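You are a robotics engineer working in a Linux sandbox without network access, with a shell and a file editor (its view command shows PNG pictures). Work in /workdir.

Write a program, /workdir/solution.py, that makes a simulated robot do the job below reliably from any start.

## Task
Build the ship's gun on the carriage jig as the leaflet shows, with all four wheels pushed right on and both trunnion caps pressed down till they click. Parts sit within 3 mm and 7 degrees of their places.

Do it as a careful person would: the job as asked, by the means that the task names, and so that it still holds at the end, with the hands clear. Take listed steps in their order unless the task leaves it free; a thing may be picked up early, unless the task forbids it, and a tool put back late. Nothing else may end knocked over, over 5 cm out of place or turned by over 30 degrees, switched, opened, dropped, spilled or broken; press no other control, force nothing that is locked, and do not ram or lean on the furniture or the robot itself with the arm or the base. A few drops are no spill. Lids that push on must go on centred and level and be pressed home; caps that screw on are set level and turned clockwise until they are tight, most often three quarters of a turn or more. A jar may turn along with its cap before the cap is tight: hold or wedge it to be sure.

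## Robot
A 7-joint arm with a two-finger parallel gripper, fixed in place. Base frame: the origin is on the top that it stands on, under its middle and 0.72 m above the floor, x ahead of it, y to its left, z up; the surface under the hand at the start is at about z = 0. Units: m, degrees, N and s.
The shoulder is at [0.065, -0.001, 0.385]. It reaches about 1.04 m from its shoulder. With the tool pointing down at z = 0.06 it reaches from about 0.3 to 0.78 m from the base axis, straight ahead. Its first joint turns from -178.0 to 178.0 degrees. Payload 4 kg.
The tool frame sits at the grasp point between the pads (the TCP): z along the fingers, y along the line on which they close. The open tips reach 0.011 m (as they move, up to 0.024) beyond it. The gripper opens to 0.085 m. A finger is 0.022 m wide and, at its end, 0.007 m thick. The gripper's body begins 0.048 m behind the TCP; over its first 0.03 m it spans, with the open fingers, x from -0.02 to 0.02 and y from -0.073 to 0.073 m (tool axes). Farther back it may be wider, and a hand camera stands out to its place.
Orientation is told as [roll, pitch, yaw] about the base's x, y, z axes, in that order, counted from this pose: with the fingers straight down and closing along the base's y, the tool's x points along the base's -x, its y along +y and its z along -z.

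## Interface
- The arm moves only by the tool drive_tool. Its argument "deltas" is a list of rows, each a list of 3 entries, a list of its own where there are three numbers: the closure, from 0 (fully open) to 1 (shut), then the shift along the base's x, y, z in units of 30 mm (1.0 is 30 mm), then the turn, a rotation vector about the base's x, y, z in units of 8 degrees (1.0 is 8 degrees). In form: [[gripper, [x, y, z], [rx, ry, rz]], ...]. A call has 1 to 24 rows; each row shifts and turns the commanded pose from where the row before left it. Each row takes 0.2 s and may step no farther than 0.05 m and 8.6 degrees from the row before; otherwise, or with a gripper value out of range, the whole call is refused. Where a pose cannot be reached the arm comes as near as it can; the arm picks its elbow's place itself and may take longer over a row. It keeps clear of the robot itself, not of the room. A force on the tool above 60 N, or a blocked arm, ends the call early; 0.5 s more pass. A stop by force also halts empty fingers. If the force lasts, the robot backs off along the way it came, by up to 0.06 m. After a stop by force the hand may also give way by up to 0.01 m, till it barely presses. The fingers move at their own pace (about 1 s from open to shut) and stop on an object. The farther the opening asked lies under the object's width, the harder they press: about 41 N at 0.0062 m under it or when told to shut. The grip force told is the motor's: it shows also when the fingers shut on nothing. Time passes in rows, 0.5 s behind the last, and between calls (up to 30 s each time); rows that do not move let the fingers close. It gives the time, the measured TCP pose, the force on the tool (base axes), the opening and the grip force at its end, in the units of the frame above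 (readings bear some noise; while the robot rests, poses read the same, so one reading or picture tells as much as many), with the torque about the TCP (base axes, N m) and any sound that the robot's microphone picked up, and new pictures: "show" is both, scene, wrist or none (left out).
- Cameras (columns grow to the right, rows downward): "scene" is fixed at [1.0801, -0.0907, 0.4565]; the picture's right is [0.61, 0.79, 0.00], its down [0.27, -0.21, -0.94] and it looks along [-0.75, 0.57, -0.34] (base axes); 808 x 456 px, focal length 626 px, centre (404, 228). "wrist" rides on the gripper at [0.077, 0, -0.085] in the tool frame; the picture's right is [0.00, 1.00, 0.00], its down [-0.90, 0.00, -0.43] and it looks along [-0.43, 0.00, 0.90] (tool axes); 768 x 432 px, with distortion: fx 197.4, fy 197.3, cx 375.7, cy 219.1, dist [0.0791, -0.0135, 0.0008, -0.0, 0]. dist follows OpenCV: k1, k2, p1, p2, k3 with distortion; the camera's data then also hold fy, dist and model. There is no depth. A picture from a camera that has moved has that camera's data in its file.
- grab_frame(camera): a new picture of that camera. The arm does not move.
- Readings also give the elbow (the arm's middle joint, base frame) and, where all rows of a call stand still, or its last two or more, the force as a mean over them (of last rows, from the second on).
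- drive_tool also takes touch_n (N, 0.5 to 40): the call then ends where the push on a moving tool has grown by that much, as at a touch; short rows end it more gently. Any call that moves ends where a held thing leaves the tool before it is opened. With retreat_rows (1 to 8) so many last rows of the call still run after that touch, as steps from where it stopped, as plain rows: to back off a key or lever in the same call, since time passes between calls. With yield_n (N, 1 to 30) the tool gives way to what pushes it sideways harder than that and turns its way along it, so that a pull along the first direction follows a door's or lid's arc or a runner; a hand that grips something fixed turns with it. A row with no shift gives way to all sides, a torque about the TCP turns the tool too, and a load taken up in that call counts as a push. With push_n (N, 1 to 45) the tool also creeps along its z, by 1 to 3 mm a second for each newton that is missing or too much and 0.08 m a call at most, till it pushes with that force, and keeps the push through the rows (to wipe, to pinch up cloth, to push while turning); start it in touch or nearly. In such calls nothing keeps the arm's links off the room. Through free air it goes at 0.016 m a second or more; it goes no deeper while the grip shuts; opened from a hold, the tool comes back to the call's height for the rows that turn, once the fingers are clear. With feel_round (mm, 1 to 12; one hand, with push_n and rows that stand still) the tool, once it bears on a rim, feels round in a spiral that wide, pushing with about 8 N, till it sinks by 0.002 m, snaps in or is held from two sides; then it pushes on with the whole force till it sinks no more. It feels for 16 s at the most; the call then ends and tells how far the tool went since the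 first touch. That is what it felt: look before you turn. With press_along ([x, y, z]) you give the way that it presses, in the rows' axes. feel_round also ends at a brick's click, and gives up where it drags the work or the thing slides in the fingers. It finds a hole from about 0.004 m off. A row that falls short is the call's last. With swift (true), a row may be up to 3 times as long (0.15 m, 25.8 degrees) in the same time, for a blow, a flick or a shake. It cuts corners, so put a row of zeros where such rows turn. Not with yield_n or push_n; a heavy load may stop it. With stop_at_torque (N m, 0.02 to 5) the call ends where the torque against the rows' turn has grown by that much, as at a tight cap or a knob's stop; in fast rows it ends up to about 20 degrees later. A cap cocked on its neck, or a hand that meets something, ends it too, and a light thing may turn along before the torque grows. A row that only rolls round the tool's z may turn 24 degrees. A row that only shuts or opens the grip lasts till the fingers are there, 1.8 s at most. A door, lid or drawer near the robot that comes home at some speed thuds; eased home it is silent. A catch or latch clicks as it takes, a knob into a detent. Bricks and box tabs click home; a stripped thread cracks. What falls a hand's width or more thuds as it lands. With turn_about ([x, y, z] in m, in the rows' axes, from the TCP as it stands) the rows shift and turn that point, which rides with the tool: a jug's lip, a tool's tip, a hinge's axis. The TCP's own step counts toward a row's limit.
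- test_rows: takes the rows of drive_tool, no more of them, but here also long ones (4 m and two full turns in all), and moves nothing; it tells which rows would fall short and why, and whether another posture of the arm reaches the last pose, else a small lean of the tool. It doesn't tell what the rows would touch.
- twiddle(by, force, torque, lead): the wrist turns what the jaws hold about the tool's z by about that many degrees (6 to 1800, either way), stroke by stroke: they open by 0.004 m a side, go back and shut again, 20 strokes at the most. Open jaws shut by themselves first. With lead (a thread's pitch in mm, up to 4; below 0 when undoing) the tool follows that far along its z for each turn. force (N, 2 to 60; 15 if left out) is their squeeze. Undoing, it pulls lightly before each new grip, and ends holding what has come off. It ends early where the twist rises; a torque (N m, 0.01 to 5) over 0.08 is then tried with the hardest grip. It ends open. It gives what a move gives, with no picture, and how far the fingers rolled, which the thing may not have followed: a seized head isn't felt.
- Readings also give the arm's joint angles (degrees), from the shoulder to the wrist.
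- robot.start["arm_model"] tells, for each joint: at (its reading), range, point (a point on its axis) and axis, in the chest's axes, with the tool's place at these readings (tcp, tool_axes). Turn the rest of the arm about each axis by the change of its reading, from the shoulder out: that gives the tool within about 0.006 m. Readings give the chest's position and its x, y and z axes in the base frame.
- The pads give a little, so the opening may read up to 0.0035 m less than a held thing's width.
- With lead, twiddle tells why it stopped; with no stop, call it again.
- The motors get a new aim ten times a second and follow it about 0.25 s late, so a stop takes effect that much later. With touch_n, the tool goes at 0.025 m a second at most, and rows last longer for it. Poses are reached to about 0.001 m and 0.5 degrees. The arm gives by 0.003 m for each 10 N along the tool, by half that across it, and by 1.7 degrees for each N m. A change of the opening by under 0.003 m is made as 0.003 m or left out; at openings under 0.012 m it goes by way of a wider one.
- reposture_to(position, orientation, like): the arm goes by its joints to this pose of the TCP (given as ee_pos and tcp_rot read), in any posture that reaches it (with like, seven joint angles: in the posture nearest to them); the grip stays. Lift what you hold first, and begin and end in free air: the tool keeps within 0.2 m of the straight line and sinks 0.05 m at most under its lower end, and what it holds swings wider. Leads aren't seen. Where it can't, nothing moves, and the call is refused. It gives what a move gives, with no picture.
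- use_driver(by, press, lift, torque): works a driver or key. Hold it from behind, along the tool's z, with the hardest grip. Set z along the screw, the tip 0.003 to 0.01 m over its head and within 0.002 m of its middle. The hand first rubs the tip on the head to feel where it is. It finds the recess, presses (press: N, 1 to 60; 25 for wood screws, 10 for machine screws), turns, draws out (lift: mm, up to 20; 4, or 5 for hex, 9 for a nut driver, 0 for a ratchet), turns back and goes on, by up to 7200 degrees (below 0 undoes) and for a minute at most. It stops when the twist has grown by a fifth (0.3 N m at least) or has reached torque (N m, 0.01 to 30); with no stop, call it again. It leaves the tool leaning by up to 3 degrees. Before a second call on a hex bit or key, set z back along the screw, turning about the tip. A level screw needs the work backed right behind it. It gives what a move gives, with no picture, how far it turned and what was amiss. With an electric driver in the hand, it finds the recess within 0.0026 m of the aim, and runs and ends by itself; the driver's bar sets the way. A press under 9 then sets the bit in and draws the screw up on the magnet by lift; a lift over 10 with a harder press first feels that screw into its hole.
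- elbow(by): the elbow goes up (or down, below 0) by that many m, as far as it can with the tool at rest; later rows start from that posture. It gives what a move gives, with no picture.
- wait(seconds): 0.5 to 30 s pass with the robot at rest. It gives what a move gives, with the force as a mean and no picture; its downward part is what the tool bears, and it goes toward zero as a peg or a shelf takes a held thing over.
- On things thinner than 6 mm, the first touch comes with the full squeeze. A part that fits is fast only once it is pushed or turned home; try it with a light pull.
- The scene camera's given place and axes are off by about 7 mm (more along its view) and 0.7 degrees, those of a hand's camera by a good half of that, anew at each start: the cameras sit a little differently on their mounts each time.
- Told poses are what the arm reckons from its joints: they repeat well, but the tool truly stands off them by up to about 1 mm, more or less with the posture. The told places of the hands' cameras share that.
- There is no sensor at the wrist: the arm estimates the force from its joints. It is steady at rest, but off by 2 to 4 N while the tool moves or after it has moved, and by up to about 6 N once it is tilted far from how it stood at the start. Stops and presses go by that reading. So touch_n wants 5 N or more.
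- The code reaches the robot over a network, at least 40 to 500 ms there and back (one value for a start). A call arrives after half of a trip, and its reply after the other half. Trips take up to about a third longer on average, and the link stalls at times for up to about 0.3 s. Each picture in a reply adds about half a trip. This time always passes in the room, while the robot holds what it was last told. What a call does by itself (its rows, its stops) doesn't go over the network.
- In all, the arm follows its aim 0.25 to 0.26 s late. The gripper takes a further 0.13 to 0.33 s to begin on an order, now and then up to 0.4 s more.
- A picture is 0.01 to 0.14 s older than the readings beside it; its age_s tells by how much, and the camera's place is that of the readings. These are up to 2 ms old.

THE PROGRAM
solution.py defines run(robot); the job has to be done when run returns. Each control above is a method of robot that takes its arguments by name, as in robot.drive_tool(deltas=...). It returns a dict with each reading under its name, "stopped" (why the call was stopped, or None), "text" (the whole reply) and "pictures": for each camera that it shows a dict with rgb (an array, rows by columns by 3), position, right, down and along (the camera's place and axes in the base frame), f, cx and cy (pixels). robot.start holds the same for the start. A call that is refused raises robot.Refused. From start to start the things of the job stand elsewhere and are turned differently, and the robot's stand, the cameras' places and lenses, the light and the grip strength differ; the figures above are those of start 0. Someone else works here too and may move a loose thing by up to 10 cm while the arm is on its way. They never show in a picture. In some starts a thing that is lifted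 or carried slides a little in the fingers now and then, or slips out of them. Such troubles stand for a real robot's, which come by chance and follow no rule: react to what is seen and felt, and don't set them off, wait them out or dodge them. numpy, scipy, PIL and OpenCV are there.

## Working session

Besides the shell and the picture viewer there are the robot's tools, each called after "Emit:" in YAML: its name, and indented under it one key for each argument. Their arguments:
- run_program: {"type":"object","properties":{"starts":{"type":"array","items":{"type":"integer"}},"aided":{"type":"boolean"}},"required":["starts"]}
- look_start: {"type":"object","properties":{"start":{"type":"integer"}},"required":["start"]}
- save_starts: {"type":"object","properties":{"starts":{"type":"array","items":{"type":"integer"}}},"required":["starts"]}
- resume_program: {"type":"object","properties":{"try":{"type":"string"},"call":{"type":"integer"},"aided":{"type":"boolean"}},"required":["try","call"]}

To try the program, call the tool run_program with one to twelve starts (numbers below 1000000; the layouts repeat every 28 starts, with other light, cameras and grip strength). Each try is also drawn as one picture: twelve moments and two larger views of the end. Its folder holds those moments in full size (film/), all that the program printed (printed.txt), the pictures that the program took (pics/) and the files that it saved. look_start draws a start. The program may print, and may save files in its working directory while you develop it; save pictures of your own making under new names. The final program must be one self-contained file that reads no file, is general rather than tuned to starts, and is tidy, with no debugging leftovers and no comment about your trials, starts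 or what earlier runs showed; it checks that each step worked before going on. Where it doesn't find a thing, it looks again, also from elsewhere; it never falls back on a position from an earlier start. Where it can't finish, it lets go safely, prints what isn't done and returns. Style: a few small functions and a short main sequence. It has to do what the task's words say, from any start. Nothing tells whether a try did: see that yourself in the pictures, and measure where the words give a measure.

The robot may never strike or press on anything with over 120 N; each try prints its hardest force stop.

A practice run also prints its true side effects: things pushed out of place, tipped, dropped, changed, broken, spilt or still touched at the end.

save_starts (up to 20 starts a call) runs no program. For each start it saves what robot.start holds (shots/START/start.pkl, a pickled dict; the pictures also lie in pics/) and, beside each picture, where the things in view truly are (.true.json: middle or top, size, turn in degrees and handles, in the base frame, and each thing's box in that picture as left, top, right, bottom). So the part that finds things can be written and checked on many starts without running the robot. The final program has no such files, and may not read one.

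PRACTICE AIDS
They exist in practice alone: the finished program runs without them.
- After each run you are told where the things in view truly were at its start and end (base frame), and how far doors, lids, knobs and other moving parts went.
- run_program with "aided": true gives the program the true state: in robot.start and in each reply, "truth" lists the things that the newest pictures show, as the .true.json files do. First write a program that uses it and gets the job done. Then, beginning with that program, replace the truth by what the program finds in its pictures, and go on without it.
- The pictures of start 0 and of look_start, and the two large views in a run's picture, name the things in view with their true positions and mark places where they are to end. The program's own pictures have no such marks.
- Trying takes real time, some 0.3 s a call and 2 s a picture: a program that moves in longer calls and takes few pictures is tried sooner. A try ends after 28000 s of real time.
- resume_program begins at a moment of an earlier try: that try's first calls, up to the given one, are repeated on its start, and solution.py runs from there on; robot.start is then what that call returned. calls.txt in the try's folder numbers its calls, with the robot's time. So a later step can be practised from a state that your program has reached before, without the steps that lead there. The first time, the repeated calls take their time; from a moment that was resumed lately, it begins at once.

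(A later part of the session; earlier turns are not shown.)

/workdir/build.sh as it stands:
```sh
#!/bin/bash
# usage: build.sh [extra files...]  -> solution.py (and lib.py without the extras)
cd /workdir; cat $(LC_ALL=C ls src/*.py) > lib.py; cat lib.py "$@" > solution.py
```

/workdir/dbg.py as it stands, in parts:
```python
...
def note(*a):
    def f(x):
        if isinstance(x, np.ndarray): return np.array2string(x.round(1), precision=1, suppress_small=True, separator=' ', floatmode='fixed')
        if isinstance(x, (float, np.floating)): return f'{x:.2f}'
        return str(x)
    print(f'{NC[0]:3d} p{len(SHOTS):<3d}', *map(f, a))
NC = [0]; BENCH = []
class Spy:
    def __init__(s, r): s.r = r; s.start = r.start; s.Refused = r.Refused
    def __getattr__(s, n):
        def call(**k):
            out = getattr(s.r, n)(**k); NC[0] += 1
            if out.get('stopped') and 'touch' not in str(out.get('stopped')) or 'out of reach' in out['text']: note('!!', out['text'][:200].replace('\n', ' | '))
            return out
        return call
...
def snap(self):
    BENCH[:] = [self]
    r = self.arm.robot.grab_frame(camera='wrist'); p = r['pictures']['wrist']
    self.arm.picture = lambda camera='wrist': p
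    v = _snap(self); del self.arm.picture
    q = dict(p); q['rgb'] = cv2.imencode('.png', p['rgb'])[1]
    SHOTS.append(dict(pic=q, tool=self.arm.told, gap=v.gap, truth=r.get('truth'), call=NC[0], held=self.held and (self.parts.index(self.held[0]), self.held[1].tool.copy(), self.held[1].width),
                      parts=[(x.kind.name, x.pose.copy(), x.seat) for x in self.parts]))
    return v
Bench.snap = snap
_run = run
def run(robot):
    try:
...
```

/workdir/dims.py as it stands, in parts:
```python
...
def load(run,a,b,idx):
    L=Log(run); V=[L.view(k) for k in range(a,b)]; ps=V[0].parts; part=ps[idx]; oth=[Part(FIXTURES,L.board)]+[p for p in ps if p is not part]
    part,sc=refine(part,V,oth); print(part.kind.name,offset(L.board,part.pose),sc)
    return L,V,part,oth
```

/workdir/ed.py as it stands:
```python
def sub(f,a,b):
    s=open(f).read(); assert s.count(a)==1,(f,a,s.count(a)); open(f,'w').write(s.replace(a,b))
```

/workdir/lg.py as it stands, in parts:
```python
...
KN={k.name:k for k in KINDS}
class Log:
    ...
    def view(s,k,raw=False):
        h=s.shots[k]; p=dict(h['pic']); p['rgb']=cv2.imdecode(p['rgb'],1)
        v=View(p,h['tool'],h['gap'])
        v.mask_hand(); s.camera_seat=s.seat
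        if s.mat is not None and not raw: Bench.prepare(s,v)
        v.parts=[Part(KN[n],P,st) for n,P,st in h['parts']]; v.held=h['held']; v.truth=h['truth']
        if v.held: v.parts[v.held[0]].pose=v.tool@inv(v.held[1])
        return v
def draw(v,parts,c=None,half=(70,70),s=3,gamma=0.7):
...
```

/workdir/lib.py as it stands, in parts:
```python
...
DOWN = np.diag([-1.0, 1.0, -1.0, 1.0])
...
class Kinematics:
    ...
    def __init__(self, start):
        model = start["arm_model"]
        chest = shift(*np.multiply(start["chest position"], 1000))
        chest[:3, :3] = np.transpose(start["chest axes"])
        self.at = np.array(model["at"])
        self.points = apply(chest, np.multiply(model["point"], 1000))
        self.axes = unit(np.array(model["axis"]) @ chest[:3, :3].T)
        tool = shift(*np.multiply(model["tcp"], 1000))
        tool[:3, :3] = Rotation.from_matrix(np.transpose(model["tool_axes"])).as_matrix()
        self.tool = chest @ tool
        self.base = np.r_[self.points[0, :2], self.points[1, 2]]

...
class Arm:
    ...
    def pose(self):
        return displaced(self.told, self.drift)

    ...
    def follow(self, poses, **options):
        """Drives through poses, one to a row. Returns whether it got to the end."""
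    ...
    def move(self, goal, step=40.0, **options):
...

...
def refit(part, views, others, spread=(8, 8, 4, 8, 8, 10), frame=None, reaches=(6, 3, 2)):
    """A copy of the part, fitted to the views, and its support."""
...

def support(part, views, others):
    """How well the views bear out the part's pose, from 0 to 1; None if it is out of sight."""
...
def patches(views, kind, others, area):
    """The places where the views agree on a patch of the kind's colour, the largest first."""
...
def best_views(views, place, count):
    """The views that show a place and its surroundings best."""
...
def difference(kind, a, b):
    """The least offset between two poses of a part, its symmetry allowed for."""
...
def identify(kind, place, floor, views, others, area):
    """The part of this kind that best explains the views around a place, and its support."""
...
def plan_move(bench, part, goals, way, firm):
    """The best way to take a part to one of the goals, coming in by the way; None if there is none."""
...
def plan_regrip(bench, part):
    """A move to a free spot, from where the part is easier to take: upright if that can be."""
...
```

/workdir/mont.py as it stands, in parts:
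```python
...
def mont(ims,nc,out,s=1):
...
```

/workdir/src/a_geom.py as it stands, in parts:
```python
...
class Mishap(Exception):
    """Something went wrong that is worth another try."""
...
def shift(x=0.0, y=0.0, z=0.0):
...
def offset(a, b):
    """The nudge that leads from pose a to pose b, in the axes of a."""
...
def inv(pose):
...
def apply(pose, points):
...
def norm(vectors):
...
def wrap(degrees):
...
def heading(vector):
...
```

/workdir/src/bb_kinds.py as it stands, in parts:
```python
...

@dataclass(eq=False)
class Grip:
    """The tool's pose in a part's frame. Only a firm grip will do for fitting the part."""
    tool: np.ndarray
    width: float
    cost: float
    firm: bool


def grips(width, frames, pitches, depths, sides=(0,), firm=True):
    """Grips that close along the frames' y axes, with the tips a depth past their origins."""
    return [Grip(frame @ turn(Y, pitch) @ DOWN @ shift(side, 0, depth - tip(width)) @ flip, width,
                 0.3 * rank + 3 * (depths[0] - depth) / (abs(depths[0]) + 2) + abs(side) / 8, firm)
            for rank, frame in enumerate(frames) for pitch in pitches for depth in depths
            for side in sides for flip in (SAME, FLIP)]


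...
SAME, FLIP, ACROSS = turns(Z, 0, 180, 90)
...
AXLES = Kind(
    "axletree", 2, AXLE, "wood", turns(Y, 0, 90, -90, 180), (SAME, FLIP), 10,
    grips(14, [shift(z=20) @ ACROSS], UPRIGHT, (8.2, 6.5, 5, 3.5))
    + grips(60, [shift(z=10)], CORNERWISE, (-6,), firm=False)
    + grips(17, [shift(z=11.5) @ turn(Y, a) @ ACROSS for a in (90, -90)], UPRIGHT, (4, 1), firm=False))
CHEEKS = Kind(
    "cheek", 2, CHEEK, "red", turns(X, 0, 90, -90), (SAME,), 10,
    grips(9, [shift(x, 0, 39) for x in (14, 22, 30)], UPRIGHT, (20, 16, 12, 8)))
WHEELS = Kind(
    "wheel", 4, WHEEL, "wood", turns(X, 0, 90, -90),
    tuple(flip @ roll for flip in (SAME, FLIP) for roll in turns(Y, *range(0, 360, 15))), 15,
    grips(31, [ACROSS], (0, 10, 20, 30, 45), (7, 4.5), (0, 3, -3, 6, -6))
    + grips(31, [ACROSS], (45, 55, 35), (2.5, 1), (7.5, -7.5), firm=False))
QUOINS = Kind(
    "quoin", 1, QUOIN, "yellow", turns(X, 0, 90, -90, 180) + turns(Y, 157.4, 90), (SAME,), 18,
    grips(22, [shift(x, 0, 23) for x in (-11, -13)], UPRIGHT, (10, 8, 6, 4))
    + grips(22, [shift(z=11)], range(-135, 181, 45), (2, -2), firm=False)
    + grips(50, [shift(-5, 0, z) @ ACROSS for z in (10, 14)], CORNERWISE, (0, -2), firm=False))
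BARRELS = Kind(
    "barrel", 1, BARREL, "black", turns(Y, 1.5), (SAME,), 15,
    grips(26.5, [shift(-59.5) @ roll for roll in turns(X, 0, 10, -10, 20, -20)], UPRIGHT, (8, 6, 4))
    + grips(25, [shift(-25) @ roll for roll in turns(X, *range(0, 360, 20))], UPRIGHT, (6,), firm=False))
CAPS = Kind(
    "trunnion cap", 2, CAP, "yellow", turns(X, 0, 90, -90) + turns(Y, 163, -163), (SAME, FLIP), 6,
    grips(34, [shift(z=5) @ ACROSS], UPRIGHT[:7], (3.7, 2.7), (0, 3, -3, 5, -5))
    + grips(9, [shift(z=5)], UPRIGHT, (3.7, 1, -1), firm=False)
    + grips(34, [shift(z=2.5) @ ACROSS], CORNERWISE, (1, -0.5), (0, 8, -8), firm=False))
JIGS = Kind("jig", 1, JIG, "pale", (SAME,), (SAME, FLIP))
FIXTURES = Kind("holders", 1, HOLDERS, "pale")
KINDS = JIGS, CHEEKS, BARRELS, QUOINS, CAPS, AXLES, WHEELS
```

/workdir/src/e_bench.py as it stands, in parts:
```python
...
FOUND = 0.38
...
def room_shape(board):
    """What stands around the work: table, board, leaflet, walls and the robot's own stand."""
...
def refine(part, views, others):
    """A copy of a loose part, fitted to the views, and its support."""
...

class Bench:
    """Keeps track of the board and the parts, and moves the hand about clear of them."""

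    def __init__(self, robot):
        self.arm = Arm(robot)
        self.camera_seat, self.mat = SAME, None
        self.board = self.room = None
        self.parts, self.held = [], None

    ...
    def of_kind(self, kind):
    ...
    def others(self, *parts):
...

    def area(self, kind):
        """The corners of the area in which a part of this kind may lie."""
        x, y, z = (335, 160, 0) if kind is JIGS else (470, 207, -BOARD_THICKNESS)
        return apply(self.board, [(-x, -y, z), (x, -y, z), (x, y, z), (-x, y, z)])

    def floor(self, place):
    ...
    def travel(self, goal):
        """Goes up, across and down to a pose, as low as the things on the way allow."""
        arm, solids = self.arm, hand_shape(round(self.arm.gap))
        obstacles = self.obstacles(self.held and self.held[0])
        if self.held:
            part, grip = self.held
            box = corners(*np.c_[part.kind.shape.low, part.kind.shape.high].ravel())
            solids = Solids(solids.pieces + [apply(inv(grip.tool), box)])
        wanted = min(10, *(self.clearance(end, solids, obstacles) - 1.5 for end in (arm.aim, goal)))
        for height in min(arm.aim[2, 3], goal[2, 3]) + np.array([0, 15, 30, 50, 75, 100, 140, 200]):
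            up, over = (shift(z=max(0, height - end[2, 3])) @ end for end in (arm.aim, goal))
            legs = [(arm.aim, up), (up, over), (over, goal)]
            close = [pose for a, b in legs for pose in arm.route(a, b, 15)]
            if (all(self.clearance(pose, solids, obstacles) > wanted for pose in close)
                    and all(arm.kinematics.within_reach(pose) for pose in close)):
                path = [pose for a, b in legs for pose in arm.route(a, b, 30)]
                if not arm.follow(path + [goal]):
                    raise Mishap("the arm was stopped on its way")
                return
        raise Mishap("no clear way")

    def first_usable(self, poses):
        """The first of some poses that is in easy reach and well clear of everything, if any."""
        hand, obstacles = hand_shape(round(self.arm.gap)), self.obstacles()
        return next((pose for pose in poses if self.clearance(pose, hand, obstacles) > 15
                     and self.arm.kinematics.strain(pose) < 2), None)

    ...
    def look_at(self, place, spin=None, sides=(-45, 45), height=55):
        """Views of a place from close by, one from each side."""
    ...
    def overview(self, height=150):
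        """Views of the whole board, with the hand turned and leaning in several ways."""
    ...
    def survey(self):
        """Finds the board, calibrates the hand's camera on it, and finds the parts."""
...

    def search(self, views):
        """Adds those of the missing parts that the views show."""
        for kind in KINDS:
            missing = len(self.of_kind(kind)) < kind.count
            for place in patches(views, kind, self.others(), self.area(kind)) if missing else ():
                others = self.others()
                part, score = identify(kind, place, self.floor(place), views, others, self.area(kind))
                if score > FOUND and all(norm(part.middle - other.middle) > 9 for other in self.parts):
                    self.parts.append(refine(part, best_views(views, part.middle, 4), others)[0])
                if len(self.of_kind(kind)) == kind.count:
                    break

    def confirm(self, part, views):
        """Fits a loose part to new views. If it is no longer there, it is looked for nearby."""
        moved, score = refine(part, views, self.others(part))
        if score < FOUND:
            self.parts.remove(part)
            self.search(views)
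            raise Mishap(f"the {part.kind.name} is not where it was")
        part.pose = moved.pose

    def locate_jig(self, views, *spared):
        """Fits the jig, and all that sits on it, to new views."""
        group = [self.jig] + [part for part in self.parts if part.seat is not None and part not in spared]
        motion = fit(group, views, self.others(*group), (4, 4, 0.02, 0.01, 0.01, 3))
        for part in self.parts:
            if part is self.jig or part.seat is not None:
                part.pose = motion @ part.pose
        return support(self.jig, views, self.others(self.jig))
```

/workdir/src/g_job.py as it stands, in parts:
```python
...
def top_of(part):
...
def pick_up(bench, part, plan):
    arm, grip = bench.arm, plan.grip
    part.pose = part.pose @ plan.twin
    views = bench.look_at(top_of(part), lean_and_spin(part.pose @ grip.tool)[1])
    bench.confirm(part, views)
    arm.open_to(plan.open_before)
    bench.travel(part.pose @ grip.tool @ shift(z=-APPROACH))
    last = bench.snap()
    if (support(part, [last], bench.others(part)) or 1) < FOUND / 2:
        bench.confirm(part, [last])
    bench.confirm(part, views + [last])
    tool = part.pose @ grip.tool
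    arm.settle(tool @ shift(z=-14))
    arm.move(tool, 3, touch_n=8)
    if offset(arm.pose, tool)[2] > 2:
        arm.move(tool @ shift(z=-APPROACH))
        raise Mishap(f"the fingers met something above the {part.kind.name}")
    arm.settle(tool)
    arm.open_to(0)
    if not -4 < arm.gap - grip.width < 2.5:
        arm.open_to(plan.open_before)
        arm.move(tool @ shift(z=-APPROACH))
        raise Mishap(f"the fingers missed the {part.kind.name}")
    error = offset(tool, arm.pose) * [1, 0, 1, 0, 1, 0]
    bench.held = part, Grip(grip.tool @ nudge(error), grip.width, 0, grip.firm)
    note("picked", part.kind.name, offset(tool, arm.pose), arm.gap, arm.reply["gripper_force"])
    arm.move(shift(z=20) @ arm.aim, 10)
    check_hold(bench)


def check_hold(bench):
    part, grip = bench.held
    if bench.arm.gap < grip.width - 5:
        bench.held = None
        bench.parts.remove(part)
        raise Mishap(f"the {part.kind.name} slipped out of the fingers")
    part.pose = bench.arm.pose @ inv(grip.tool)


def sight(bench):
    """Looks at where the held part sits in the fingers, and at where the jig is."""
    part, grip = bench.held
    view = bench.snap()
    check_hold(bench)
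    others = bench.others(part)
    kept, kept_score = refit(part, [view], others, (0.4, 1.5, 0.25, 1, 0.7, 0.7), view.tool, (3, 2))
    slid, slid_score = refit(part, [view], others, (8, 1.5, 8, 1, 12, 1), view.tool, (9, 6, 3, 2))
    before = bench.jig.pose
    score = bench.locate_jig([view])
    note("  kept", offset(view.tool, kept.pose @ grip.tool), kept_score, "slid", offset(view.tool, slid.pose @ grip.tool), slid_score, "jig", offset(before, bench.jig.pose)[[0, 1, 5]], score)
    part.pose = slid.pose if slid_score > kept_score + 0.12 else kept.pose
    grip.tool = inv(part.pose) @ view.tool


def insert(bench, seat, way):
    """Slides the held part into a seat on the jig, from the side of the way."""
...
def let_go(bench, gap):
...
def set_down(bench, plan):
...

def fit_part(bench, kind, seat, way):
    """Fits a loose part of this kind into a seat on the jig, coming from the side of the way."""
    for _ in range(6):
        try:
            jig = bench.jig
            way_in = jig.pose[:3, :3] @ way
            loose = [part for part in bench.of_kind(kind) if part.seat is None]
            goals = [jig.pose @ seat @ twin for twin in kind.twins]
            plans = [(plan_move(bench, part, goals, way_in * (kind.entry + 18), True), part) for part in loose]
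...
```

View /workdir/runs/015_start26/film.png

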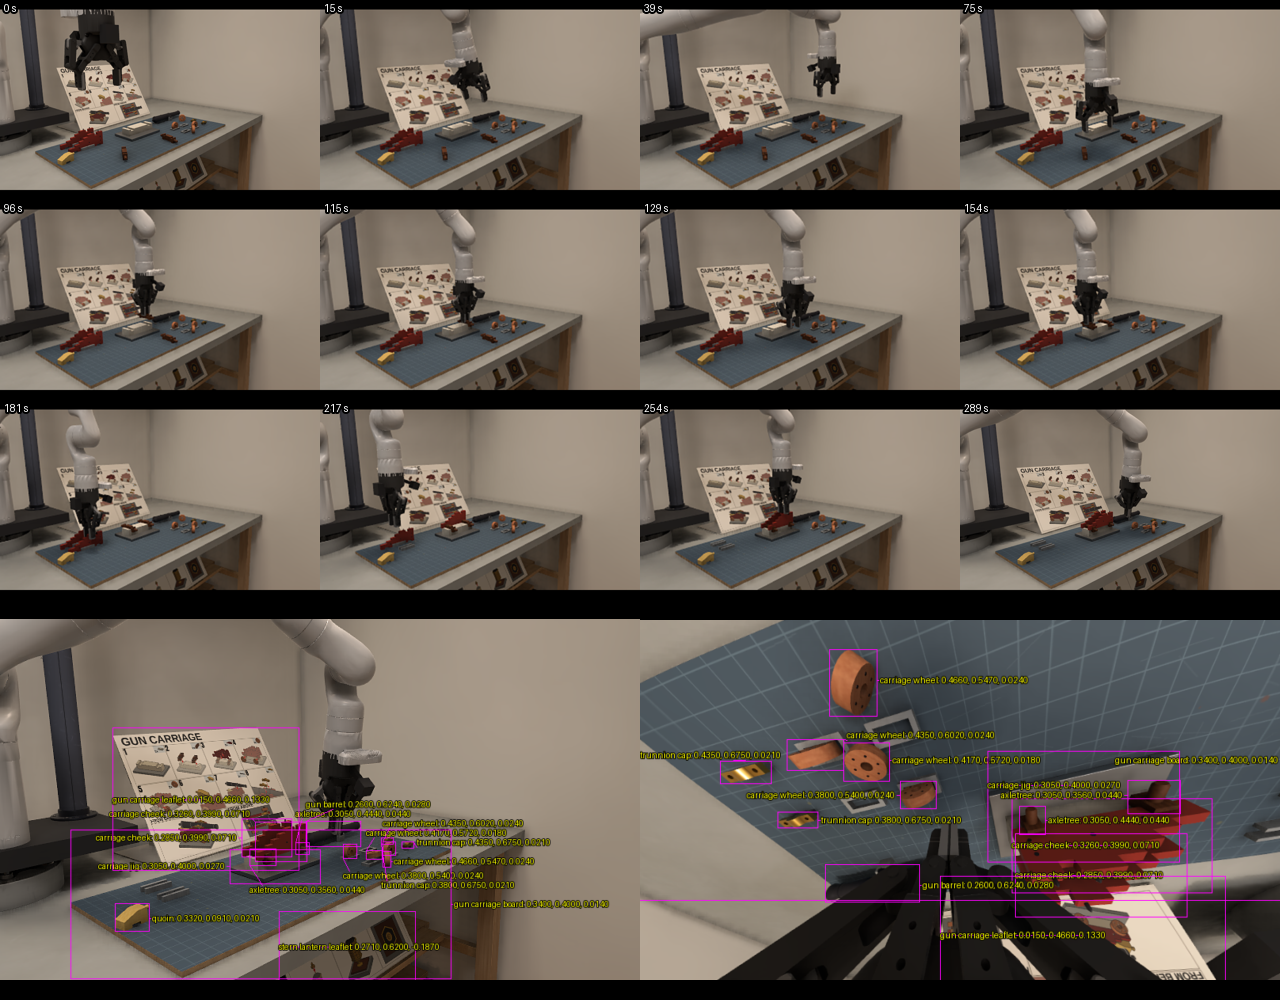

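View /workdir/v/a.png

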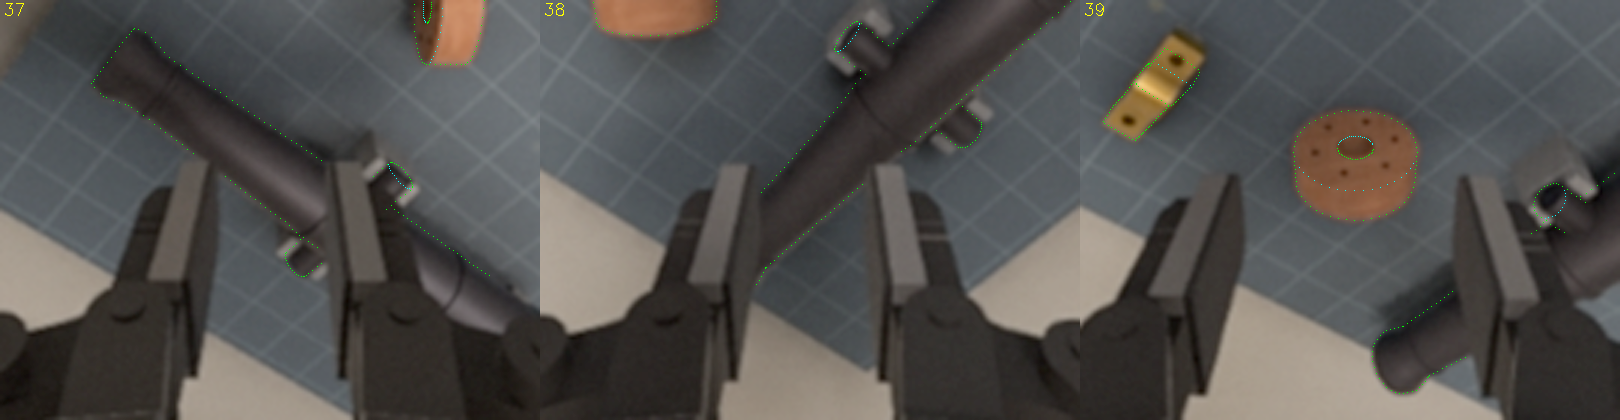

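```bash
cd /workdir && export OMP_NUM_THREADS=1 OPENBLAS_NUM_THREADS=1 && python3 - <<'E'
from ed import sub
import pickle, numpy as np
f='src/bb_kinds.py'
sub(f,'''@dataclass(eq=False)
class Part:
    """A part on the bench. Its seat is its pose on the jig, once it is fitted."""
    kind: Kind
    pose: np.ndarray
    seat: np.ndarray = None
''','''@dataclass(eq=False)
class Seat:
    """A part's pose in the jig's frame, and the way from there to where it is offered up."""
    name: str
    kind: Kind
    pose: np.ndarray
    way: np.ndarray


@dataclass(eq=False)
class Part:
    """A part on the bench. It has a seat once it is fitted."""
    kind: Kind
    pose: np.ndarray
    seat: Seat = None
''')
sub(f,'''KINDS = JIGS, CHEEKS, BARRELS, QUOINS, CAPS, AXLES, WHEELS
''','''KINDS = JIGS, CHEEKS, BARRELS, QUOINS, CAPS, AXLES, WHEELS

# The leaflet's order. The jig's x runs towards the muzzle.
SEATS = (
    Seat("front axletree", AXLES, shift(44, 0, 25), Z),
    Seat("rear axletree", AXLES, shift(-44, 0, 25), Z),
    Seat("left cheek", CHEEKS, shift(-1, 20, 35), Z),
    Seat("right cheek", CHEEKS, shift(-1, -20, 35), Z),
    Seat("front right wheel", WHEELS, shift(44, -35, 35), -Y),
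    Seat("rear right wheel", WHEELS, shift(-44, -35, 35), -Y),
    Seat("front left wheel", WHEELS, shift(44, 35, 35), Y),
    Seat("rear left wheel", WHEELS, shift(-44, 35, 35), Y),
    Seat("quoin", QUOINS, shift(-44, 0, 40), Z),
    Seat("barrel", BARRELS, shift(36, 0, 78), Z),
    Seat("left trunnion cap", CAPS, shift(36, 20, 82), Z),
    Seat("right trunnion cap", CAPS, shift(36, -20, 82), Z))
''')
f='src/e_bench.py'
sub(f,'''    def area(self, kind):''','''    def empty_seats(self):
        return [seat for seat in SEATS if all(part.seat is not seat for part in self.parts)]

    def area(self, kind):''')
sub(f,'''        for kind in KINDS:
            missing = len''','''        for kind in KINDS:
            for seat in self.empty_seats():
                if seat.kind is kind and self.of_kind(JIGS) and len(self.of_kind(kind)) < kind.count:
                    part = Part(kind, self.jig.pose @ seat.pose, seat)
                    seen, score = refit(part, best_views(views, part.middle, 4), self.others(), reaches=(3, 2))
                    if score > FOUND / 2 and is_near(part, seen):
                        self.parts.append(part)
            missing = len''')
sub(f,'''                if len(self.of_kind(kind)) == kind.count:
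                    break
''','''                if len(self.of_kind(kind)) == kind.count:
                    break
            if kind is JIGS and self.of_kind(JIGS) and self.jig.pose[:3, 0] @ self.board[:3, 0] < 0:
                self.jig.pose = self.jig.pose @ FLIP
''')
sub(f,'''class Bench:''','''def is_near(a, b, length=2.0, angle=4.5):
    gap = difference(a.kind, a.pose, b.pose)
    return norm(gap[:3]) < length and norm(gap[3:]) < angle


class Bench:''')
sub(f,'''                if not arm.follow(path + [goal]):
                    raise''','''                if not arm.follow(path + [goal]):
                    self.check_hold()
                    raise''')
sub(f,'''    def first_usable(self''','''    def check_hold(self):
        if self.held:
            part, grip = self.held
            part.pose = self.arm.pose @ inv(grip.tool)
            if self.arm.gap < grip.width - 5:
                self.held = None
                self.parts.remove(part)
                raise Mishap(f"the {part.kind.name} slipped out of the fingers")

    def first_usable(self''')
s=open('src/g_job.py').read()
a=s.index('def check_hold'); b=s.index('def sight')
s=(s[:a]+s[b:]).replace('check_hold(bench)','bench.check_hold()')
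s=s[:s.index('def fit_part')]+'''def fit_part(bench, seat):
    """Fits a loose part into a seat, or else moves it to where it is easier to take."""
    jig, kind = bench.jig, seat.kind
    loose = [part for part in bench.of_kind(kind) if part.seat is None]
    if not loose:
        raise Mishap(f"no {kind.name} is in sight")
    way = jig.pose[:3, :3] @ seat.way * (kind.entry + 18)
    goals = [jig.pose @ seat.pose @ twin for twin in kind.twins]
    plans = [(plan_move(bench, part, goals, way, True), part) for part in loose]
    plan, part = min(plans, key=lambda p: p[0].cost if p[0] else np.inf)
    if plan is None:
        plan = plan_regrip(bench, part)
        note("regrip", kind.name, plan.cost, offset(DOWN, plan.grip.tool), plan.open_before, plan.open_after)
        pick_up(bench, part, plan)
        set_down(bench, plan)
        return
    note("plan", seat.name, plan.cost, offset(DOWN, plan.grip.tool), plan.open_before, plan.open_after)
    placed = inv(jig.pose) @ plan.goal
    pick_up(bench, part, plan)
    insert(bench, placed, seat.way)
    if kind is CAPS:
        for depth in (3, 3, 3):
            bench.arm.move(shift(z=-depth) @ bench.arm.aim, 1.5)
            note("  press", apply(inv(jig.pose), (bench.arm.pose @ inv(bench.held[1].tool))[:3, 3]) - seat.pose[:3, 3], bench.arm.force, bench.arm.reply.get("sound"))
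        bench.arm.move(shift(z=9) @ bench.arm.aim, 3)
    let_go(bench, plan.open_after)
    part.seat, part.pose = seat, jig.pose @ seat.pose
    views = bench.look_at(top_of(part))
    before = jig.pose
    bench.locate_jig(views, part)
    seen, score = refit(part, views, bench.others(part))
    note("SEATED", difference(kind, part.pose, seen.pose), score, "jig", offset(before, jig.pose)[[0, 1, 5]])


def run(robot):
    bench = Bench(robot)
    bench.survey()
    note([part.kind.name + ("*" if part.seat else "") for part in bench.parts])
    bench.locate_jig(bench.look_at(bench.jig.middle + 20 * Z))
    for _ in range(20):
        if not bench.empty_seats():
            break
        try:
            fit_part(bench, bench.empty_seats()[0])
        except Mishap as mishap:
            note("MISHAP", mishap)
            if bench.held:
                raise
            if any(len(bench.of_kind(k)) < k.count for k in KINDS):
                bench.search(bench.overview())
                note([part.kind.name + ("*" if part.seat else "") for part in bench.parts])
'''
open('src/g_job.py','w').write(s)
d=pickle.load(open('shots/0/start.pkl','rb')); d2=pickle.load(open('shots/26/start.pkl','rb'))
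print(d.keys()); print(d['chest position'],d2['chest position'])
sub('dbg.py',"def __init__(s, r): s.r = r; s.start = r.start; s.Refused = r.Refused","def __init__(s, r): s.r = r; s.start = {'arm_model': MODEL, **r.start}; s.Refused = r.Refused")
sub('dbg.py',"NC = [0]; BENCH = []","NC = [0]; BENCH = []\nMODEL = "+repr({k:np.array(v).tolist() for k,v in d['arm_model'].items()}))
sub('dbg.py',"x.pose.copy(), x.seat)","x.pose.copy(), x.seat and SEATS.index(x.seat))")
sub('dbg.py',"note('!!', out['text'][:200].replace('\\n', ' | '))","note('!!', out['ee_pos'], out['contact_force'], str(out.get('stopped'))[:90], 'REACH' * ('out of reach' in out['text']))\n            if out.get('sound'): note('sound', out['sound'])")
sub('lg.py',"Part(KN[n],P,st)","Part(KN[n],P,SEATS[st] if isinstance(st,int) else None)")
E
./build.sh dbg.py && python3 -c "import solution"
```

```text
dict_keys(['stopped', 'text', 'time', 'ee_pos', 'tcp_rot', 'contact_force', 'torque', 'finger_gap', 'gripper_force', 'joint angles', 'elbow', 'chest position', 'chest axes', 'pictures', 'arm_model'])
[0.0001, -0.0001, 0.3846] [-0.0, -0.0001, 0.3848]
```

Emit:
resume_program:
  try: "015_start26"
  call: 179
  aided: true

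```text
start 26: the program ran to its end; ended at 337 s after 24 calls; force stops 0; side effects: none; picture: runs/016_start26/film.png
truly, at the start (base frame, m): axletree middle [0.431, 0.227, 0.019], turned -126.0 degrees; carriage cheek middle [0.23, 0.184, 0.036], turned 90.0 degrees; axletree middle [0.449, 0.419, 0.019], turned -100.0 degrees; carriage cheek middle [0.285, 0.184, 0.036], turned 90.0 degrees; carriage wheel middle [0.38, 0.54, 0.024], turned 90.0 degrees; carriage wheel middle [0.329, 0.657, 0.024], turned 40.0 degrees; carriage wheel middle [0.466, 0.547, 0.024], turned -47.0 degrees; carriage wheel middle [0.435, 0.602, 0.024], turned 90.0 degrees; quoin middle [0.332, 0.091, 0.021], turned -81.0 degrees; gun barrel middle [0.26, 0.623, 0.028], turned 90.0 degrees; trunnion cap middle [0.38, 0.675, 0.021], turned 90.0 degrees; trunnion cap middle [0.435, 0.675, 0.021], turned 90.0 degrees
truly, at the end (base frame, m): axletree middle [0.305, 0.444, 0.044], turned -90.0 degrees; carriage cheek middle [0.326, 0.399, 0.071], turned 90.0 degrees; axletree middle [0.305, 0.356, 0.044], turned -90.0 degrees; carriage cheek middle [0.285, 0.399, 0.071], turned 90.0 degrees; carriage wheel middle [0.38, 0.54, 0.024], turned 90.0 degrees; carriage wheel middle [0.417, 0.572, 0.018], turned -165.0 degrees; carriage wheel middle [0.466, 0.547, 0.024], turned -47.0 degrees; carriage wheel middle [0.435, 0.602, 0.024], turned 90.0 degrees; quoin middle [0.332, 0.091, 0.021], turned -81.0 degrees; gun barrel middle [0.26, 0.624, 0.028], turned 90.0 degrees; trunnion cap middle [0.38, 0.675, 0.021], turned 90.0 degrees; trunnion cap middle [0.435, 0.675, 0.021], turned 90.0 degrees; carriage jig middle [0.305, 0.4, 0.027], turned 90.0 degrees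; gun carriage board middle [0.34, 0.4, 0.014], turned 90.0 degrees; gun carriage leaflet middle [0.015, 0.466, 0.133], turned 93.0 degrees
 24 p11  ['barrel', 'quoin', 'trunnion cap', 'trunnion cap', 'wheel', 'wheel', 'wheel']
Traceback (most recent call last):
  File "solution.py", line 1529, in run
    _run(Spy(robot))
    ~~~~^^^^^^^^^^^^
  File "solution.py", line 1481, in run
    bench.locate_jig(bench.look_at(bench.jig.middle + 20 * Z))
                                   ^^^^^^^^^
  File "solution.py", line 1077, in jig
    return self.of_kind(JIGS)[0]
           ~~~~~~~~~~~~~~~~~~^^^
IndexError: list index out of range

real 215 cpu 19 calls 24 pics 11
```

```bash
cd /workdir && export OMP_NUM_THREADS=1 OPENBLAS_NUM_THREADS=1 && python3 - <<'E'
from ed import sub
s=open('src/e_bench.py').read()
a=s.index('    def search(self'); b=s.index('    def confirm(')
s=s[:a]+'''    def search(self, views):
        """Adds those of the missing parts that the views show, in their seats or loose."""
        for kind in KINDS:
            tried = []
            while self.lacks(kind) and (self.find_seated(kind, views) or self.find_loose(kind, views, tried)):
                pass

    def find_seated(self, kind, views):
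        for seat in self.empty_seats():
            if seat.kind is kind and not self.lacks(JIGS):
                part = Part(kind, self.jig.pose @ seat.pose, seat)
                seen, score = refit(part, best_views(views, part.middle, 4), self.others(), reaches=(3, 2))
                if score > FOUND / 2 and is_near(part, seen):
                    self.parts.append(part)
                    return True
        return False

    def find_loose(self, kind, views, tried):
        others, area = self.others(), self.area(kind)
        for place in patches(views, kind, others, area):
            if all(norm(place - old) > 4 for old in tried):
                tried.append(place)
                part, score = identify(kind, place, self.floor(place), views, others, area)
                if score > FOUND and all(norm(part.middle - other.middle) > 9 for other in self.parts):
                    if kind is JIGS and part.pose[:3, 0] @ self.board[:3, 0] < 0:
                        part.pose = part.pose @ FLIP
                    self.parts.append(refine(part, best_views(views, part.middle, 4), others)[0])
                    return True
        return False

'''+s[b:]
open('src/e_bench.py','w').write(s)
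sub('src/e_bench.py','''    def empty_seats(self):''','''    def lacks(self, kind):
        return len(self.of_kind(kind)) < kind.count

    def empty_seats(self):''')
sub('dbg.py','''_run = run
''','''_search = Bench.search
def search(self, views):
    if not self.parts and self.arm.robot.start['time'] > 60:
        j = Part(JIGS, self.board @ shift(0, 35)); self.parts.append(refit(j, best_views(views, j.middle, 5), [], (9, 9, .01, .01, .01, 5), reaches=(9, 6, 3, 2))[0])
    _search(self, views)
Bench.search = search
_run = run
''')
E
./build.sh dbg.py; python3 - <<'E'
from lg import *
import types,time
np.set_printoptions(precision=1,suppress=True)
L=Log('016'); V=[L.view(k) for k in range(11)]
b=Bench(types.SimpleNamespace(start=pickle.load(open('shots/26/start.pkl','rb')))); b.board=L.board; b.mat=L.mat; b.room=room_shape(b.board)
j = Part(JIGS, b.board @ shift(0, 35)); j,s=refit(j, best_views(V, j.middle, 5), [], (9, 9, .01, .01, .01, 5), reaches=(9, 6, 3, 2)); b.parts.append(j); print(s)
t=time.time(); b.search(V); print(time.time()-t)
for p in b.parts: print(p.kind.name,p.seat and p.seat.name,p.middle,p.pose[2,:3],round(support(p,best_views(V,p.middle,3),b.others(p)),2))
c=np.array([417,572,18.])
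mont([draw(v,b.parts,c,(60,50),4) for v in best_views(V,c,3)],3,'v/a.png')
E
```

```text
0.013248061986077662
25.47724199295044
jig None [385.9 399.2  26.5] [-0.  0.  1.] 0.01
barrel None [260.1 623.2  27.8] [ 0. -0.  1.] 0.64
quoin None [331.7  90.6  20.5] [0. 0. 1.] 0.69
trunnion cap None [435.  674.8  20.8] [-0. -0.  1.] 0.44
trunnion cap None [380.1 674.8  20.8] [-0. -0.  1.] 0.51
wheel None [416.8 571.7  18.6] [0.2 1.  0.2] 0.64
wheel None [434.8 601.2  24.8] [-0. -0.  1.] 0.6
wheel None [465.6 546.3  24.8] [ 0. -0.  1.] 0.7
wheel None [379.8 539.6  24.8] [-0. -0.  1.] 0.51
```

View /workdir/v/a.png

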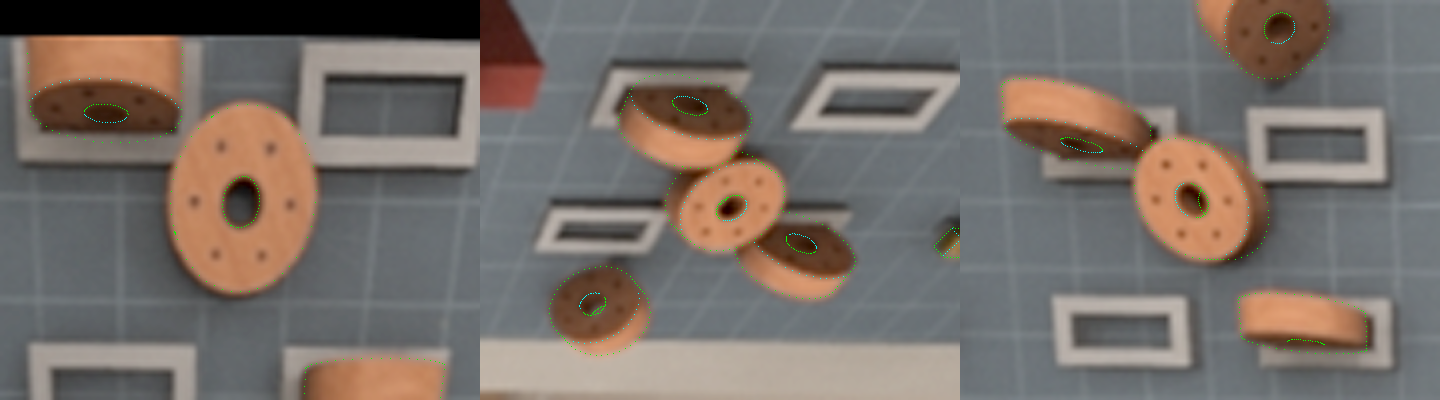

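```bash
cd /workdir && export OMP_NUM_THREADS=1 OPENBLAS_NUM_THREADS=1 && python3 - <<'E'
from ed import sub
sub('dbg.py','''_run = run
def run(robot):
''','''_fb = find_board; RESUMED = []
def find_board(view):
    b = _fb(view)
    if b is not None and RESUMED and abs(wrap(heading(b[:3, 0]) - RESUMED[0])) > 90: b = b @ FLIP
    return b
_run = run
def run(robot):
    if robot.start['time'] > 60: RESUMED.append(globals().get('RESUME_YAW', 100))
''')
E
./build.sh dbg.py
```

```text
(no output)
```

Emit:
resume_program:
  try: "015_start26"
  call: 179
  aided: true

```text
start 26: the program ran to its end; ended at 1004 s after 428 calls; force stops 0; side effects: gun capsquare1 is still touched; picture: runs/017_start26/film.png
truly, at the start (base frame, m): axletree middle [0.431, 0.227, 0.019], turned -126.0 degrees; carriage cheek middle [0.23, 0.184, 0.036], turned 90.0 degrees; axletree middle [0.449, 0.419, 0.019], turned -100.0 degrees; carriage cheek middle [0.285, 0.184, 0.036], turned 90.0 degrees; carriage wheel middle [0.38, 0.54, 0.024], turned 90.0 degrees; carriage wheel middle [0.329, 0.657, 0.024], turned 40.0 degrees; carriage wheel middle [0.466, 0.547, 0.024], turned -47.0 degrees; carriage wheel middle [0.435, 0.602, 0.024], turned 90.0 degrees; quoin middle [0.332, 0.091, 0.021], turned -81.0 degrees; gun barrel middle [0.26, 0.623, 0.028], turned 90.0 degrees; trunnion cap middle [0.38, 0.675, 0.021], turned 90.0 degrees; trunnion cap middle [0.435, 0.675, 0.021], turned 90.0 degrees
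truly, at the end (base frame, m): axletree middle [0.304, 0.444, 0.044], turned -90.0 degrees; carriage cheek middle [0.323, 0.4, 0.072], turned 90.0 degrees; axletree middle [0.305, 0.356, 0.044], turned -90.0 degrees; carriage cheek middle [0.284, 0.399, 0.07], turned 90.0 degrees; carriage wheel middle [0.34, 0.445, 0.044], turned 90.0 degrees; carriage wheel middle [0.27, 0.356, 0.043], turned -89.0 degrees; carriage wheel middle [0.34, 0.357, 0.044], turned -90.0 degrees; quoin middle [0.304, 0.35, 0.061], turned 90.0 degrees; gun barrel middle [0.303, 0.43, 0.087], turned 91.0 degrees; trunnion cap middle [0.283, 0.436, 0.096], turned -90.0 degrees; trunnion cap middle [0.322, 0.438, 0.096], turned -90.0 degrees; carriage jig middle [0.305, 0.4, 0.027], turned 90.0 degrees; gun carriage board middle [0.34, 0.4, 0.014], turned 90.0 degrees; gun carriage leaflet middle [0.015, 0.466, 0.133], turned 93.0 degrees; stern lantern leaflet middle [0.271, 0.62, -0.187], turned 90.0 degrees
0.0   0.0   0.0] 23 23
372 p72  picked trunnion cap [-0.1 -0.4  0.3  0.1  0.0  0.2] 8.80 26.90
375 p73    kept [-0.2  0.1 -0.0 -0.0 -0.3 -0.0] 0.71 slid [-0.6  0.1  1.9  0.0 -2.3 -0.0] 0.73 jig [ 0.2  0.2 -0.1] 0.17
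376 p73  !! [0.4298, 0.3402, 0.0374] [0.5, 1.0, 0.1] stopped in row 15: the force on the tool changed by as much as was asked; the commanded po 
378 p73  plan right trunnion cap 2.03 [  0.0  -5.0 -25.6   0.0   0.0 -90.0] 48 48
391 p76  picked trunnion cap [ 0.1 -0.2 -1.3 -0.1  0.1  0.1] 33.90 27.10
396 p77    kept [-0.1 -0.5 -0.1 -0.0  0.1  0.1] 0.60 slid [-1.7 -0.5 -4.2 -0.0 10.5  0.2] 0.87 jig [-0.2 -0.1  0.2] 0.11
403 p77    over [ 0.6 -0.6  9.3]
404 p77  !! [0.3326, 0.436, 0.1222] [1.0, 1.2, 0.0] stopped in row 7: the force on the tool changed by as much as was asked; the commanded pos 
404 p77    in [ 0.7 -1.9  9.0] [1.0 1.2 0.0] True None
407 p78    kept [-0.2  0.0 -0.1 -0.0 -0.9 -0.0] 0.78 slid [ 0.1  0.0  1.1 -0.1 -4.3  0.1] 0.86 jig [ 0.2 -0.1 -0.0] 0.16
414 p78    over [ 0.3 -0.6  9.0]
415 p78  !! [0.3328, 0.4361, 0.1219] [0.8, 1.7, 0.4] stopped in row 6: the force on the tool changed by as much as was asked; the commanded pos 
415 p78    in [ 0.7 -1.9  8.5] [0.8 1.7 0.4] True None
416 p78  !! [0.334, 0.438, 0.1164] [0.0, 0.9, 1.9] stopped in row 4: it sank and bears again, or is held from two sides; the commanded pose i 
416 p78    felt [ 2.7 -3.1  3.0] 0]]
heard: snap
stopped in row 4: it sank and bears again, or is held from two sides; the commanded pose is now the measured one stopped in row 4: it sank and bears again, or is held from two sides; the commanded pose is now the measured one
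419 p79    kept [-0.4 -0.4 -0.1 -1.2 -0.0  0.7] 0.85 slid [-1.0 -0.3 -0.1 -1.0  1.5  1.1] 0.88 jig [-1.2  1.1  1.4] 0.13
426 p79    over [-0.2 -0.7  7.2]
427 p79    in [ 1.8 -3.1  3.5] [0.9 5.2 8.1] False None
428 p79    felt [ 2.0 -1.9  3.1] 1, -0.0002, 1.0]] None
428 p79  MISHAP the trunnion cap did not go in
Traceback (most recent call last):
  File "solution.py", line 1554, in run
    _run(Spy(robot))
    ~~~~^^^^^^^^^^^^
  File "solution.py", line 1499, in run
    fit_part(bench, bench.empty_seats()[0])
    ~~~~~~~~^^^^^^^^^^^^^^^^^^^^^^^^^^^^^^^
  File "solution.py", line 1475, in fit_part
    insert(bench, placed, seat.way)
    ~~~~~~^^^^^^^^^^^^^^^^^^^^^^^^^
  File "solution.py", line 1438, in insert
    raise Mishap(f"the {part.kind.name} did not go in")
<run_path>.Mishap: the trunnion cap did not go in

real 706 cpu 46 calls 428 pics 79
```

```bash
cd /workdir && cut -c1-200 runs/017*/printed.txt | head -90
```

```text
 24 p11  ['jig', 'cheek*', 'cheek*', 'barrel', 'quoin', 'trunnion cap', 'trunnion cap', 'axletree*', 'axletree*', 'wheel', 'wheel', 'wheel', 'wheel']
 28 p13  plan front right wheel 2.56 [ -0.0   9.2 -17.8   7.9  -7.9  89.8] 45 45
 51 p16  picked wheel [ 0.4 -0.1 -0.3  0.1 -0.2  0.1] 30.80 26.50
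 61 p17    kept [-0.1 -0.2 -0.1  0.1  0.3  0.1] 0.71 slid [ 0.1 -0.2 -0.8  0.0  1.0  0.1] 0.72 jig [-0.1  0.2  0.0] 0.14
 68 p17    over [  0.3 -16.5  -0.2]
 69 p17    in [-0.1  0.5 -0.1] [ 6.4  1.6 -1.8] False None
 70 p18    kept [ 0.1 -0.2  0.0  0.1  0.2  0.3] 0.75 slid [ 0.3 -0.2 -0.1  0.1  0.2  0.4] 0.75 jig [-0.2  0.4  0.5] 0.13
 70 p18    wheel [-0.2 -0.5  0.4]
 76 p20  SEATED [ 0.0 -0.0  0.2 -0.3  0.0 -0.7] 0.74 jig [ 0.2 -0.1 -0.3]
 76 p20  plan rear right wheel 2.37 [ -0.0   9.2 -17.8   7.9  -7.9  89.8] 45 45
 94 p23  picked wheel [-0.8 -0.1 -0.2 -0.1  0.3 -0.2] 30.80 26.80
102 p24    kept [ 0.2 -0.5  0.0  0.1  0.6  0.1] 0.68 slid [ 0.5 -0.4 -0.5  0.1  0.9  0.1] 0.70 jig [ 0.1 -0.1  0.0] 0.08
106 p24    over [  0.0 -16.3   0.4]
107 p24    in [-0.2  0.1  0.1] [ 4.7  1.1 -2.9] False None
108 p25    kept [-0.1 -0.4 -0.1  0.1  0.0  0.1] 0.70 slid [ 0.8 -0.4 -0.9  0.1 -0.5  0.1] 0.70 jig [ 0.1  0.4 -0.4] 0.09
108 p25    wheel [ 0.3 -0.5  0.4]
114 p27  SEATED [ 0.2  0.2  0.1 -0.3  0.0  0.3] 0.70 jig [-0.1 -0.1  0.2]
114 p27  plan front left wheel 2.98 [ -0.0   9.2 -17.8   7.9   7.9 -89.8] 45 45
133 p30  picked wheel [-0.0  0.3 -0.1  0.1 -0.2 -0.1] 30.80 26.50
143 p31    kept [ 0.1  1.7  0.0 -0.2 -0.2 -0.0] 0.21 slid [-2.1 -1.1 -2.1  0.1  2.8  0.1] 0.65 jig [-0.1  0.1 -0.0] 0.53
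147 p31    over [ 0.1 16.6  0.3]
148 p31    in [ 0.5 -0.2  0.8] [-4.8 -0.6  3.7] False None
149 p32    kept [ 0.0 -0.0  0.0  0.0  0.0 -0.0] 0 slid [-0.0  0.0  0.0 -0.0 -0.0  0.0] 0 jig [ 0.0 -0.2 -0.2] 0.71
149 p32    wheel [0.4 0.3 0.9]
155 p34  SEATED [-0.3 -0.2  0.1 -1.0  0.0  0.5] 0.79 jig [-0.1  0.0  0.0]
155 p34  regrip wheel 15.76 [ -0.0  21.3 -10.7  35.2  35.2 -84.9] 45 45
177 p37  picked wheel [ 0.1  0.4 -0.1  0.2  0.3 -0.2] 31.80 26.60
180 p38    kept [-0.3  0.3 -0.1  0.2 -0.1 -0.1] 0.17 slid [ 10.4  -1.9 -16.5   0.8   6.5  -0.7] 0.33 jig [-0.0 -0.2 -0.0] 0.11
181 p38  !! [0.4203, 0.3237, 0.0363] [2.2, 0.8, -1.1] stopped in row 16: the force on the tool changed by as much as was asked; the commanded po 
183 p38  plan rear left wheel 1.92 [ -0.0   8.8 -15.3   7.9  -7.9  89.8] 45 45
187 p40  MISHAP the wheel is not where it was
187 p40  plan rear left wheel 2.32 [  0.0  -6.0 -16.6   0.0   0.0 -90.0] 45 45
202 p43  picked wheel [ 0.4 -0.1  0.2  0.3  0.1 -0.0] 31.10 27.10
213 p44    kept [-0.2  0.8 -0.1 -0.1  0.2  0.0] 0.64 slid [ 1.1  0.9 -1.5 -0.1 -0.0  0.1] 0.68 jig [ 0.1 -0.0 -0.1] 0.09
214 p44    over [ 0.2 16.7 -0.3]
215 p44    in [-0.0 -0.1 -0.0] [-4.1  1.0 -1.1] False None
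216 p45    kept [-0.1  0.3 -0.1 -0.1 -0.1 -0.1] 0.71 slid [ 1.9  0.3 -2.1 -0.0 -1.4 -0.2] 0.76 jig [ 0.1 -0.3  0.4] 0.06
216 p45    wheel [0.2 0.6 0.3]
223 p47  SEATED [ 0.1  0.2  0.0  0.8  0.0 -0.4] 0.75 jig [-0.1  0.1 -0.1]
223 p47  plan quoin 0.60 [ 11.0   0.0 -37.2   0.0   0.0 180.0] 36 36
237 p50  picked quoin [-0.1 -0.0 -0.6 -0.1  0.2  0.2] 22.00 26.90
247 p51    kept [ 0.9  0.0  0.0  0.2  0.6 -0.1] 0.75 slid [ 2.0  0.0 -0.7  0.1 -0.8 -0.1] 0.82 jig [-0.2  0.0  0.0] 0.41
250 p51    over [-0.1 -0.0 19.6]
251 p51    in [ 0.4 -0.3  0.1] [ 2.2 -0.9  6.8] False None
257 p53  SEATED [ 0.1 -0.2  0.6 -0.2 -0.2  0.0] 0.66 jig [ 0.1 -0.1 -0.0]
257 p53  plan barrel 0.33 [ 59.5   0.0 -16.0   0.0   0.0 180.0] 40.50 40.50
272 p56  picked barrel [ 0.4  0.2 -0.1 -0.0  0.2 -0.0] 27.30 27.10
279 p57    kept [-0.2 -0.4  0.0  0.3 -0.1 -0.1] 0.39 slid [-0.6 -0.9  0.2  0.4  0.3  0.2] 0.41 jig [-0.1  0.1  0.0] 0.57
281 p57    over [-0.1 -0.2 16.7]
282 p57    in [-0.4 -0.6  0.1] [1.9 0.0 3.4] False None
288 p59  SEATED [ 0.1 -0.7  0.3 -3.4 -0.2 -0.3] 0.41 jig [-0.2  0.2  0.0]
288 p59  plan left trunnion cap 4.18 [ -0.0   2.4 -25.7  11.8 -11.8  89.4] 48 48
303 p62  picked trunnion cap [-0.1  0.3 -0.4 -0.1 -0.1 -0.2] 33.90 26.70
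314 p63    kept [-0.2 -0.6  0.0 -0.0 -0.0  0.1] 0.67 slid [-2.3 -0.7  3.1 -0.1 -0.5  0.3] 0.68 jig [-0.1 -0.1 -0.1] 0.16
315 p63    over [0.3 0.3 7.6]
316 p63    in [0.4 0.2 0.9] [0.8 1.8 6.8] False None
317 p63    press [0.5 0.0 0.8] [ 0.5  1.0 12.0] None
318 p63    press [ 0.3 -1.0 -0.6] [ 0.2 -0.2 15.2] None
319 p63    press [ 0.4 -0.7 -1.7] [ 0.0 -1.8 19.5] None
326 p65  SEATED [-0.3  1.4  0.7 11.8 -0.1 -0.0] 0.63 jig [0.1 0.3 0.1]
326 p65  regrip trunnion cap 3.97 [ -6.1   0.0 -27.7   0.0  15.0   0.0] 23 23
344 p68  picked trunnion cap [-0.6 -0.7 -0.0  0.0  0.1  0.3] 8.80 26.90
347 p69    kept [-0.6 -0.1 -0.1  0.1 -0.7 -0.1] 0.43 slid [-4.1 -0.1  1.6  0.1  2.7 -0.0] 0.59 jig [ 0.0 -0.0  0.0] None
350 p69  regrip trunnion cap 1.74 [  0.0   0.0 -28.5   0.0   0.0   0.0] 23 23
372 p72  picked trunnion cap [-0.1 -0.4  0.3  0.1  0.0  0.2] 8.80 26.90
375 p73    kept [-0.2  0.1 -0.0 -0.0 -0.3 -0.0] 0.71 slid [-0.6  0.1  1.9  0.0 -2.3 -0.0] 0.73 jig [ 0.2  0.2 -0.1] 0.17
376 p73  !! [0.4298, 0.3402, 0.0374] [0.5, 1.0, 0.1] stopped in row 15: the force on the tool changed by as much as was asked; the commanded po 
378 p73  plan right trunnion cap 2.03 [  0.0  -5.0 -25.6   0.0   0.0 -90.0] 48 48
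391 p76  picked trunnion cap [ 0.1 -0.2 -1.3 -0.1  0.1  0.1] 33.90 27.10
396 p77    kept [-0.1 -0.5 -0.1 -0.0  0.1  0.1] 0.60 slid [-1.7 -0.5 -4.2 -0.0 10.5  0.2] 0.87 jig [-0.2 -0.1  0.2] 0.11
403 p77    over [ 0.6 -0.6  9.3]
404 p77  !! [0.3326, 0.436, 0.1222] [1.0, 1.2, 0.0] stopped in row 7: the force on the tool changed by as much as was asked; the commanded pos 
404 p77    in [ 0.7 -1.9  9.0] [1.0 1.2 0.0] True None
407 p78    kept [-0.2  0.0 -0.1 -0.0 -0.9 -0.0] 0.78 slid [ 0.1  0.0  1.1 -0.1 -4.3  0.1] 0.86 jig [ 0.2 -0.1 -0.0] 0.16
414 p78    over [ 0.3 -0.6  9.0]
415 p78  !! [0.3328, 0.4361, 0.1219] [0.8, 1.7, 0.4] stopped in row 6: the force on the tool changed by as much as was asked; the commanded pos 
415 p78    in [ 0.7 -1.9  8.5] [0.8 1.7 0.4] True None
416 p78  !! [0.334, 0.438, 0.1164] [0.0, 0.9, 1.9] stopped in row 4: it sank and bears again, or is held from two sides; the commanded pose i 
416 p78    felt [ 2.7 -3.1  3.0] 0]]
heard: snap
stopped in row 4: it sank and bears again, or is held from two sides; the commanded pose is now the measured one stopped in row 4: it sank and bears again, or is held from two sides; the commanded pos
419 p79    kept [-0.4 -0.4 -0.1 -1.2 -0.0  0.7] 0.85 slid [-1.0 -0.3 -0.1 -1.0  1.5  1.1] 0.88 jig [-1.2  1.1  1.4] 0.13
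426 p79    over [-0.2 -0.7  7.2]
427 p79    in [ 1.8 -3.1  3.5] [0.9 5.2 8.1] False None
428 p79    felt [ 2.0 -1.9  3.1] 1, -0.0002, 1.0]] None
428 p79  MISHAP the trunnion cap did not go in
Traceback (most recent call last):
  File "solution.py", line 1554, in run
    _run(Spy(robot))
    ~~~~^^^^^^^^^^^^
```

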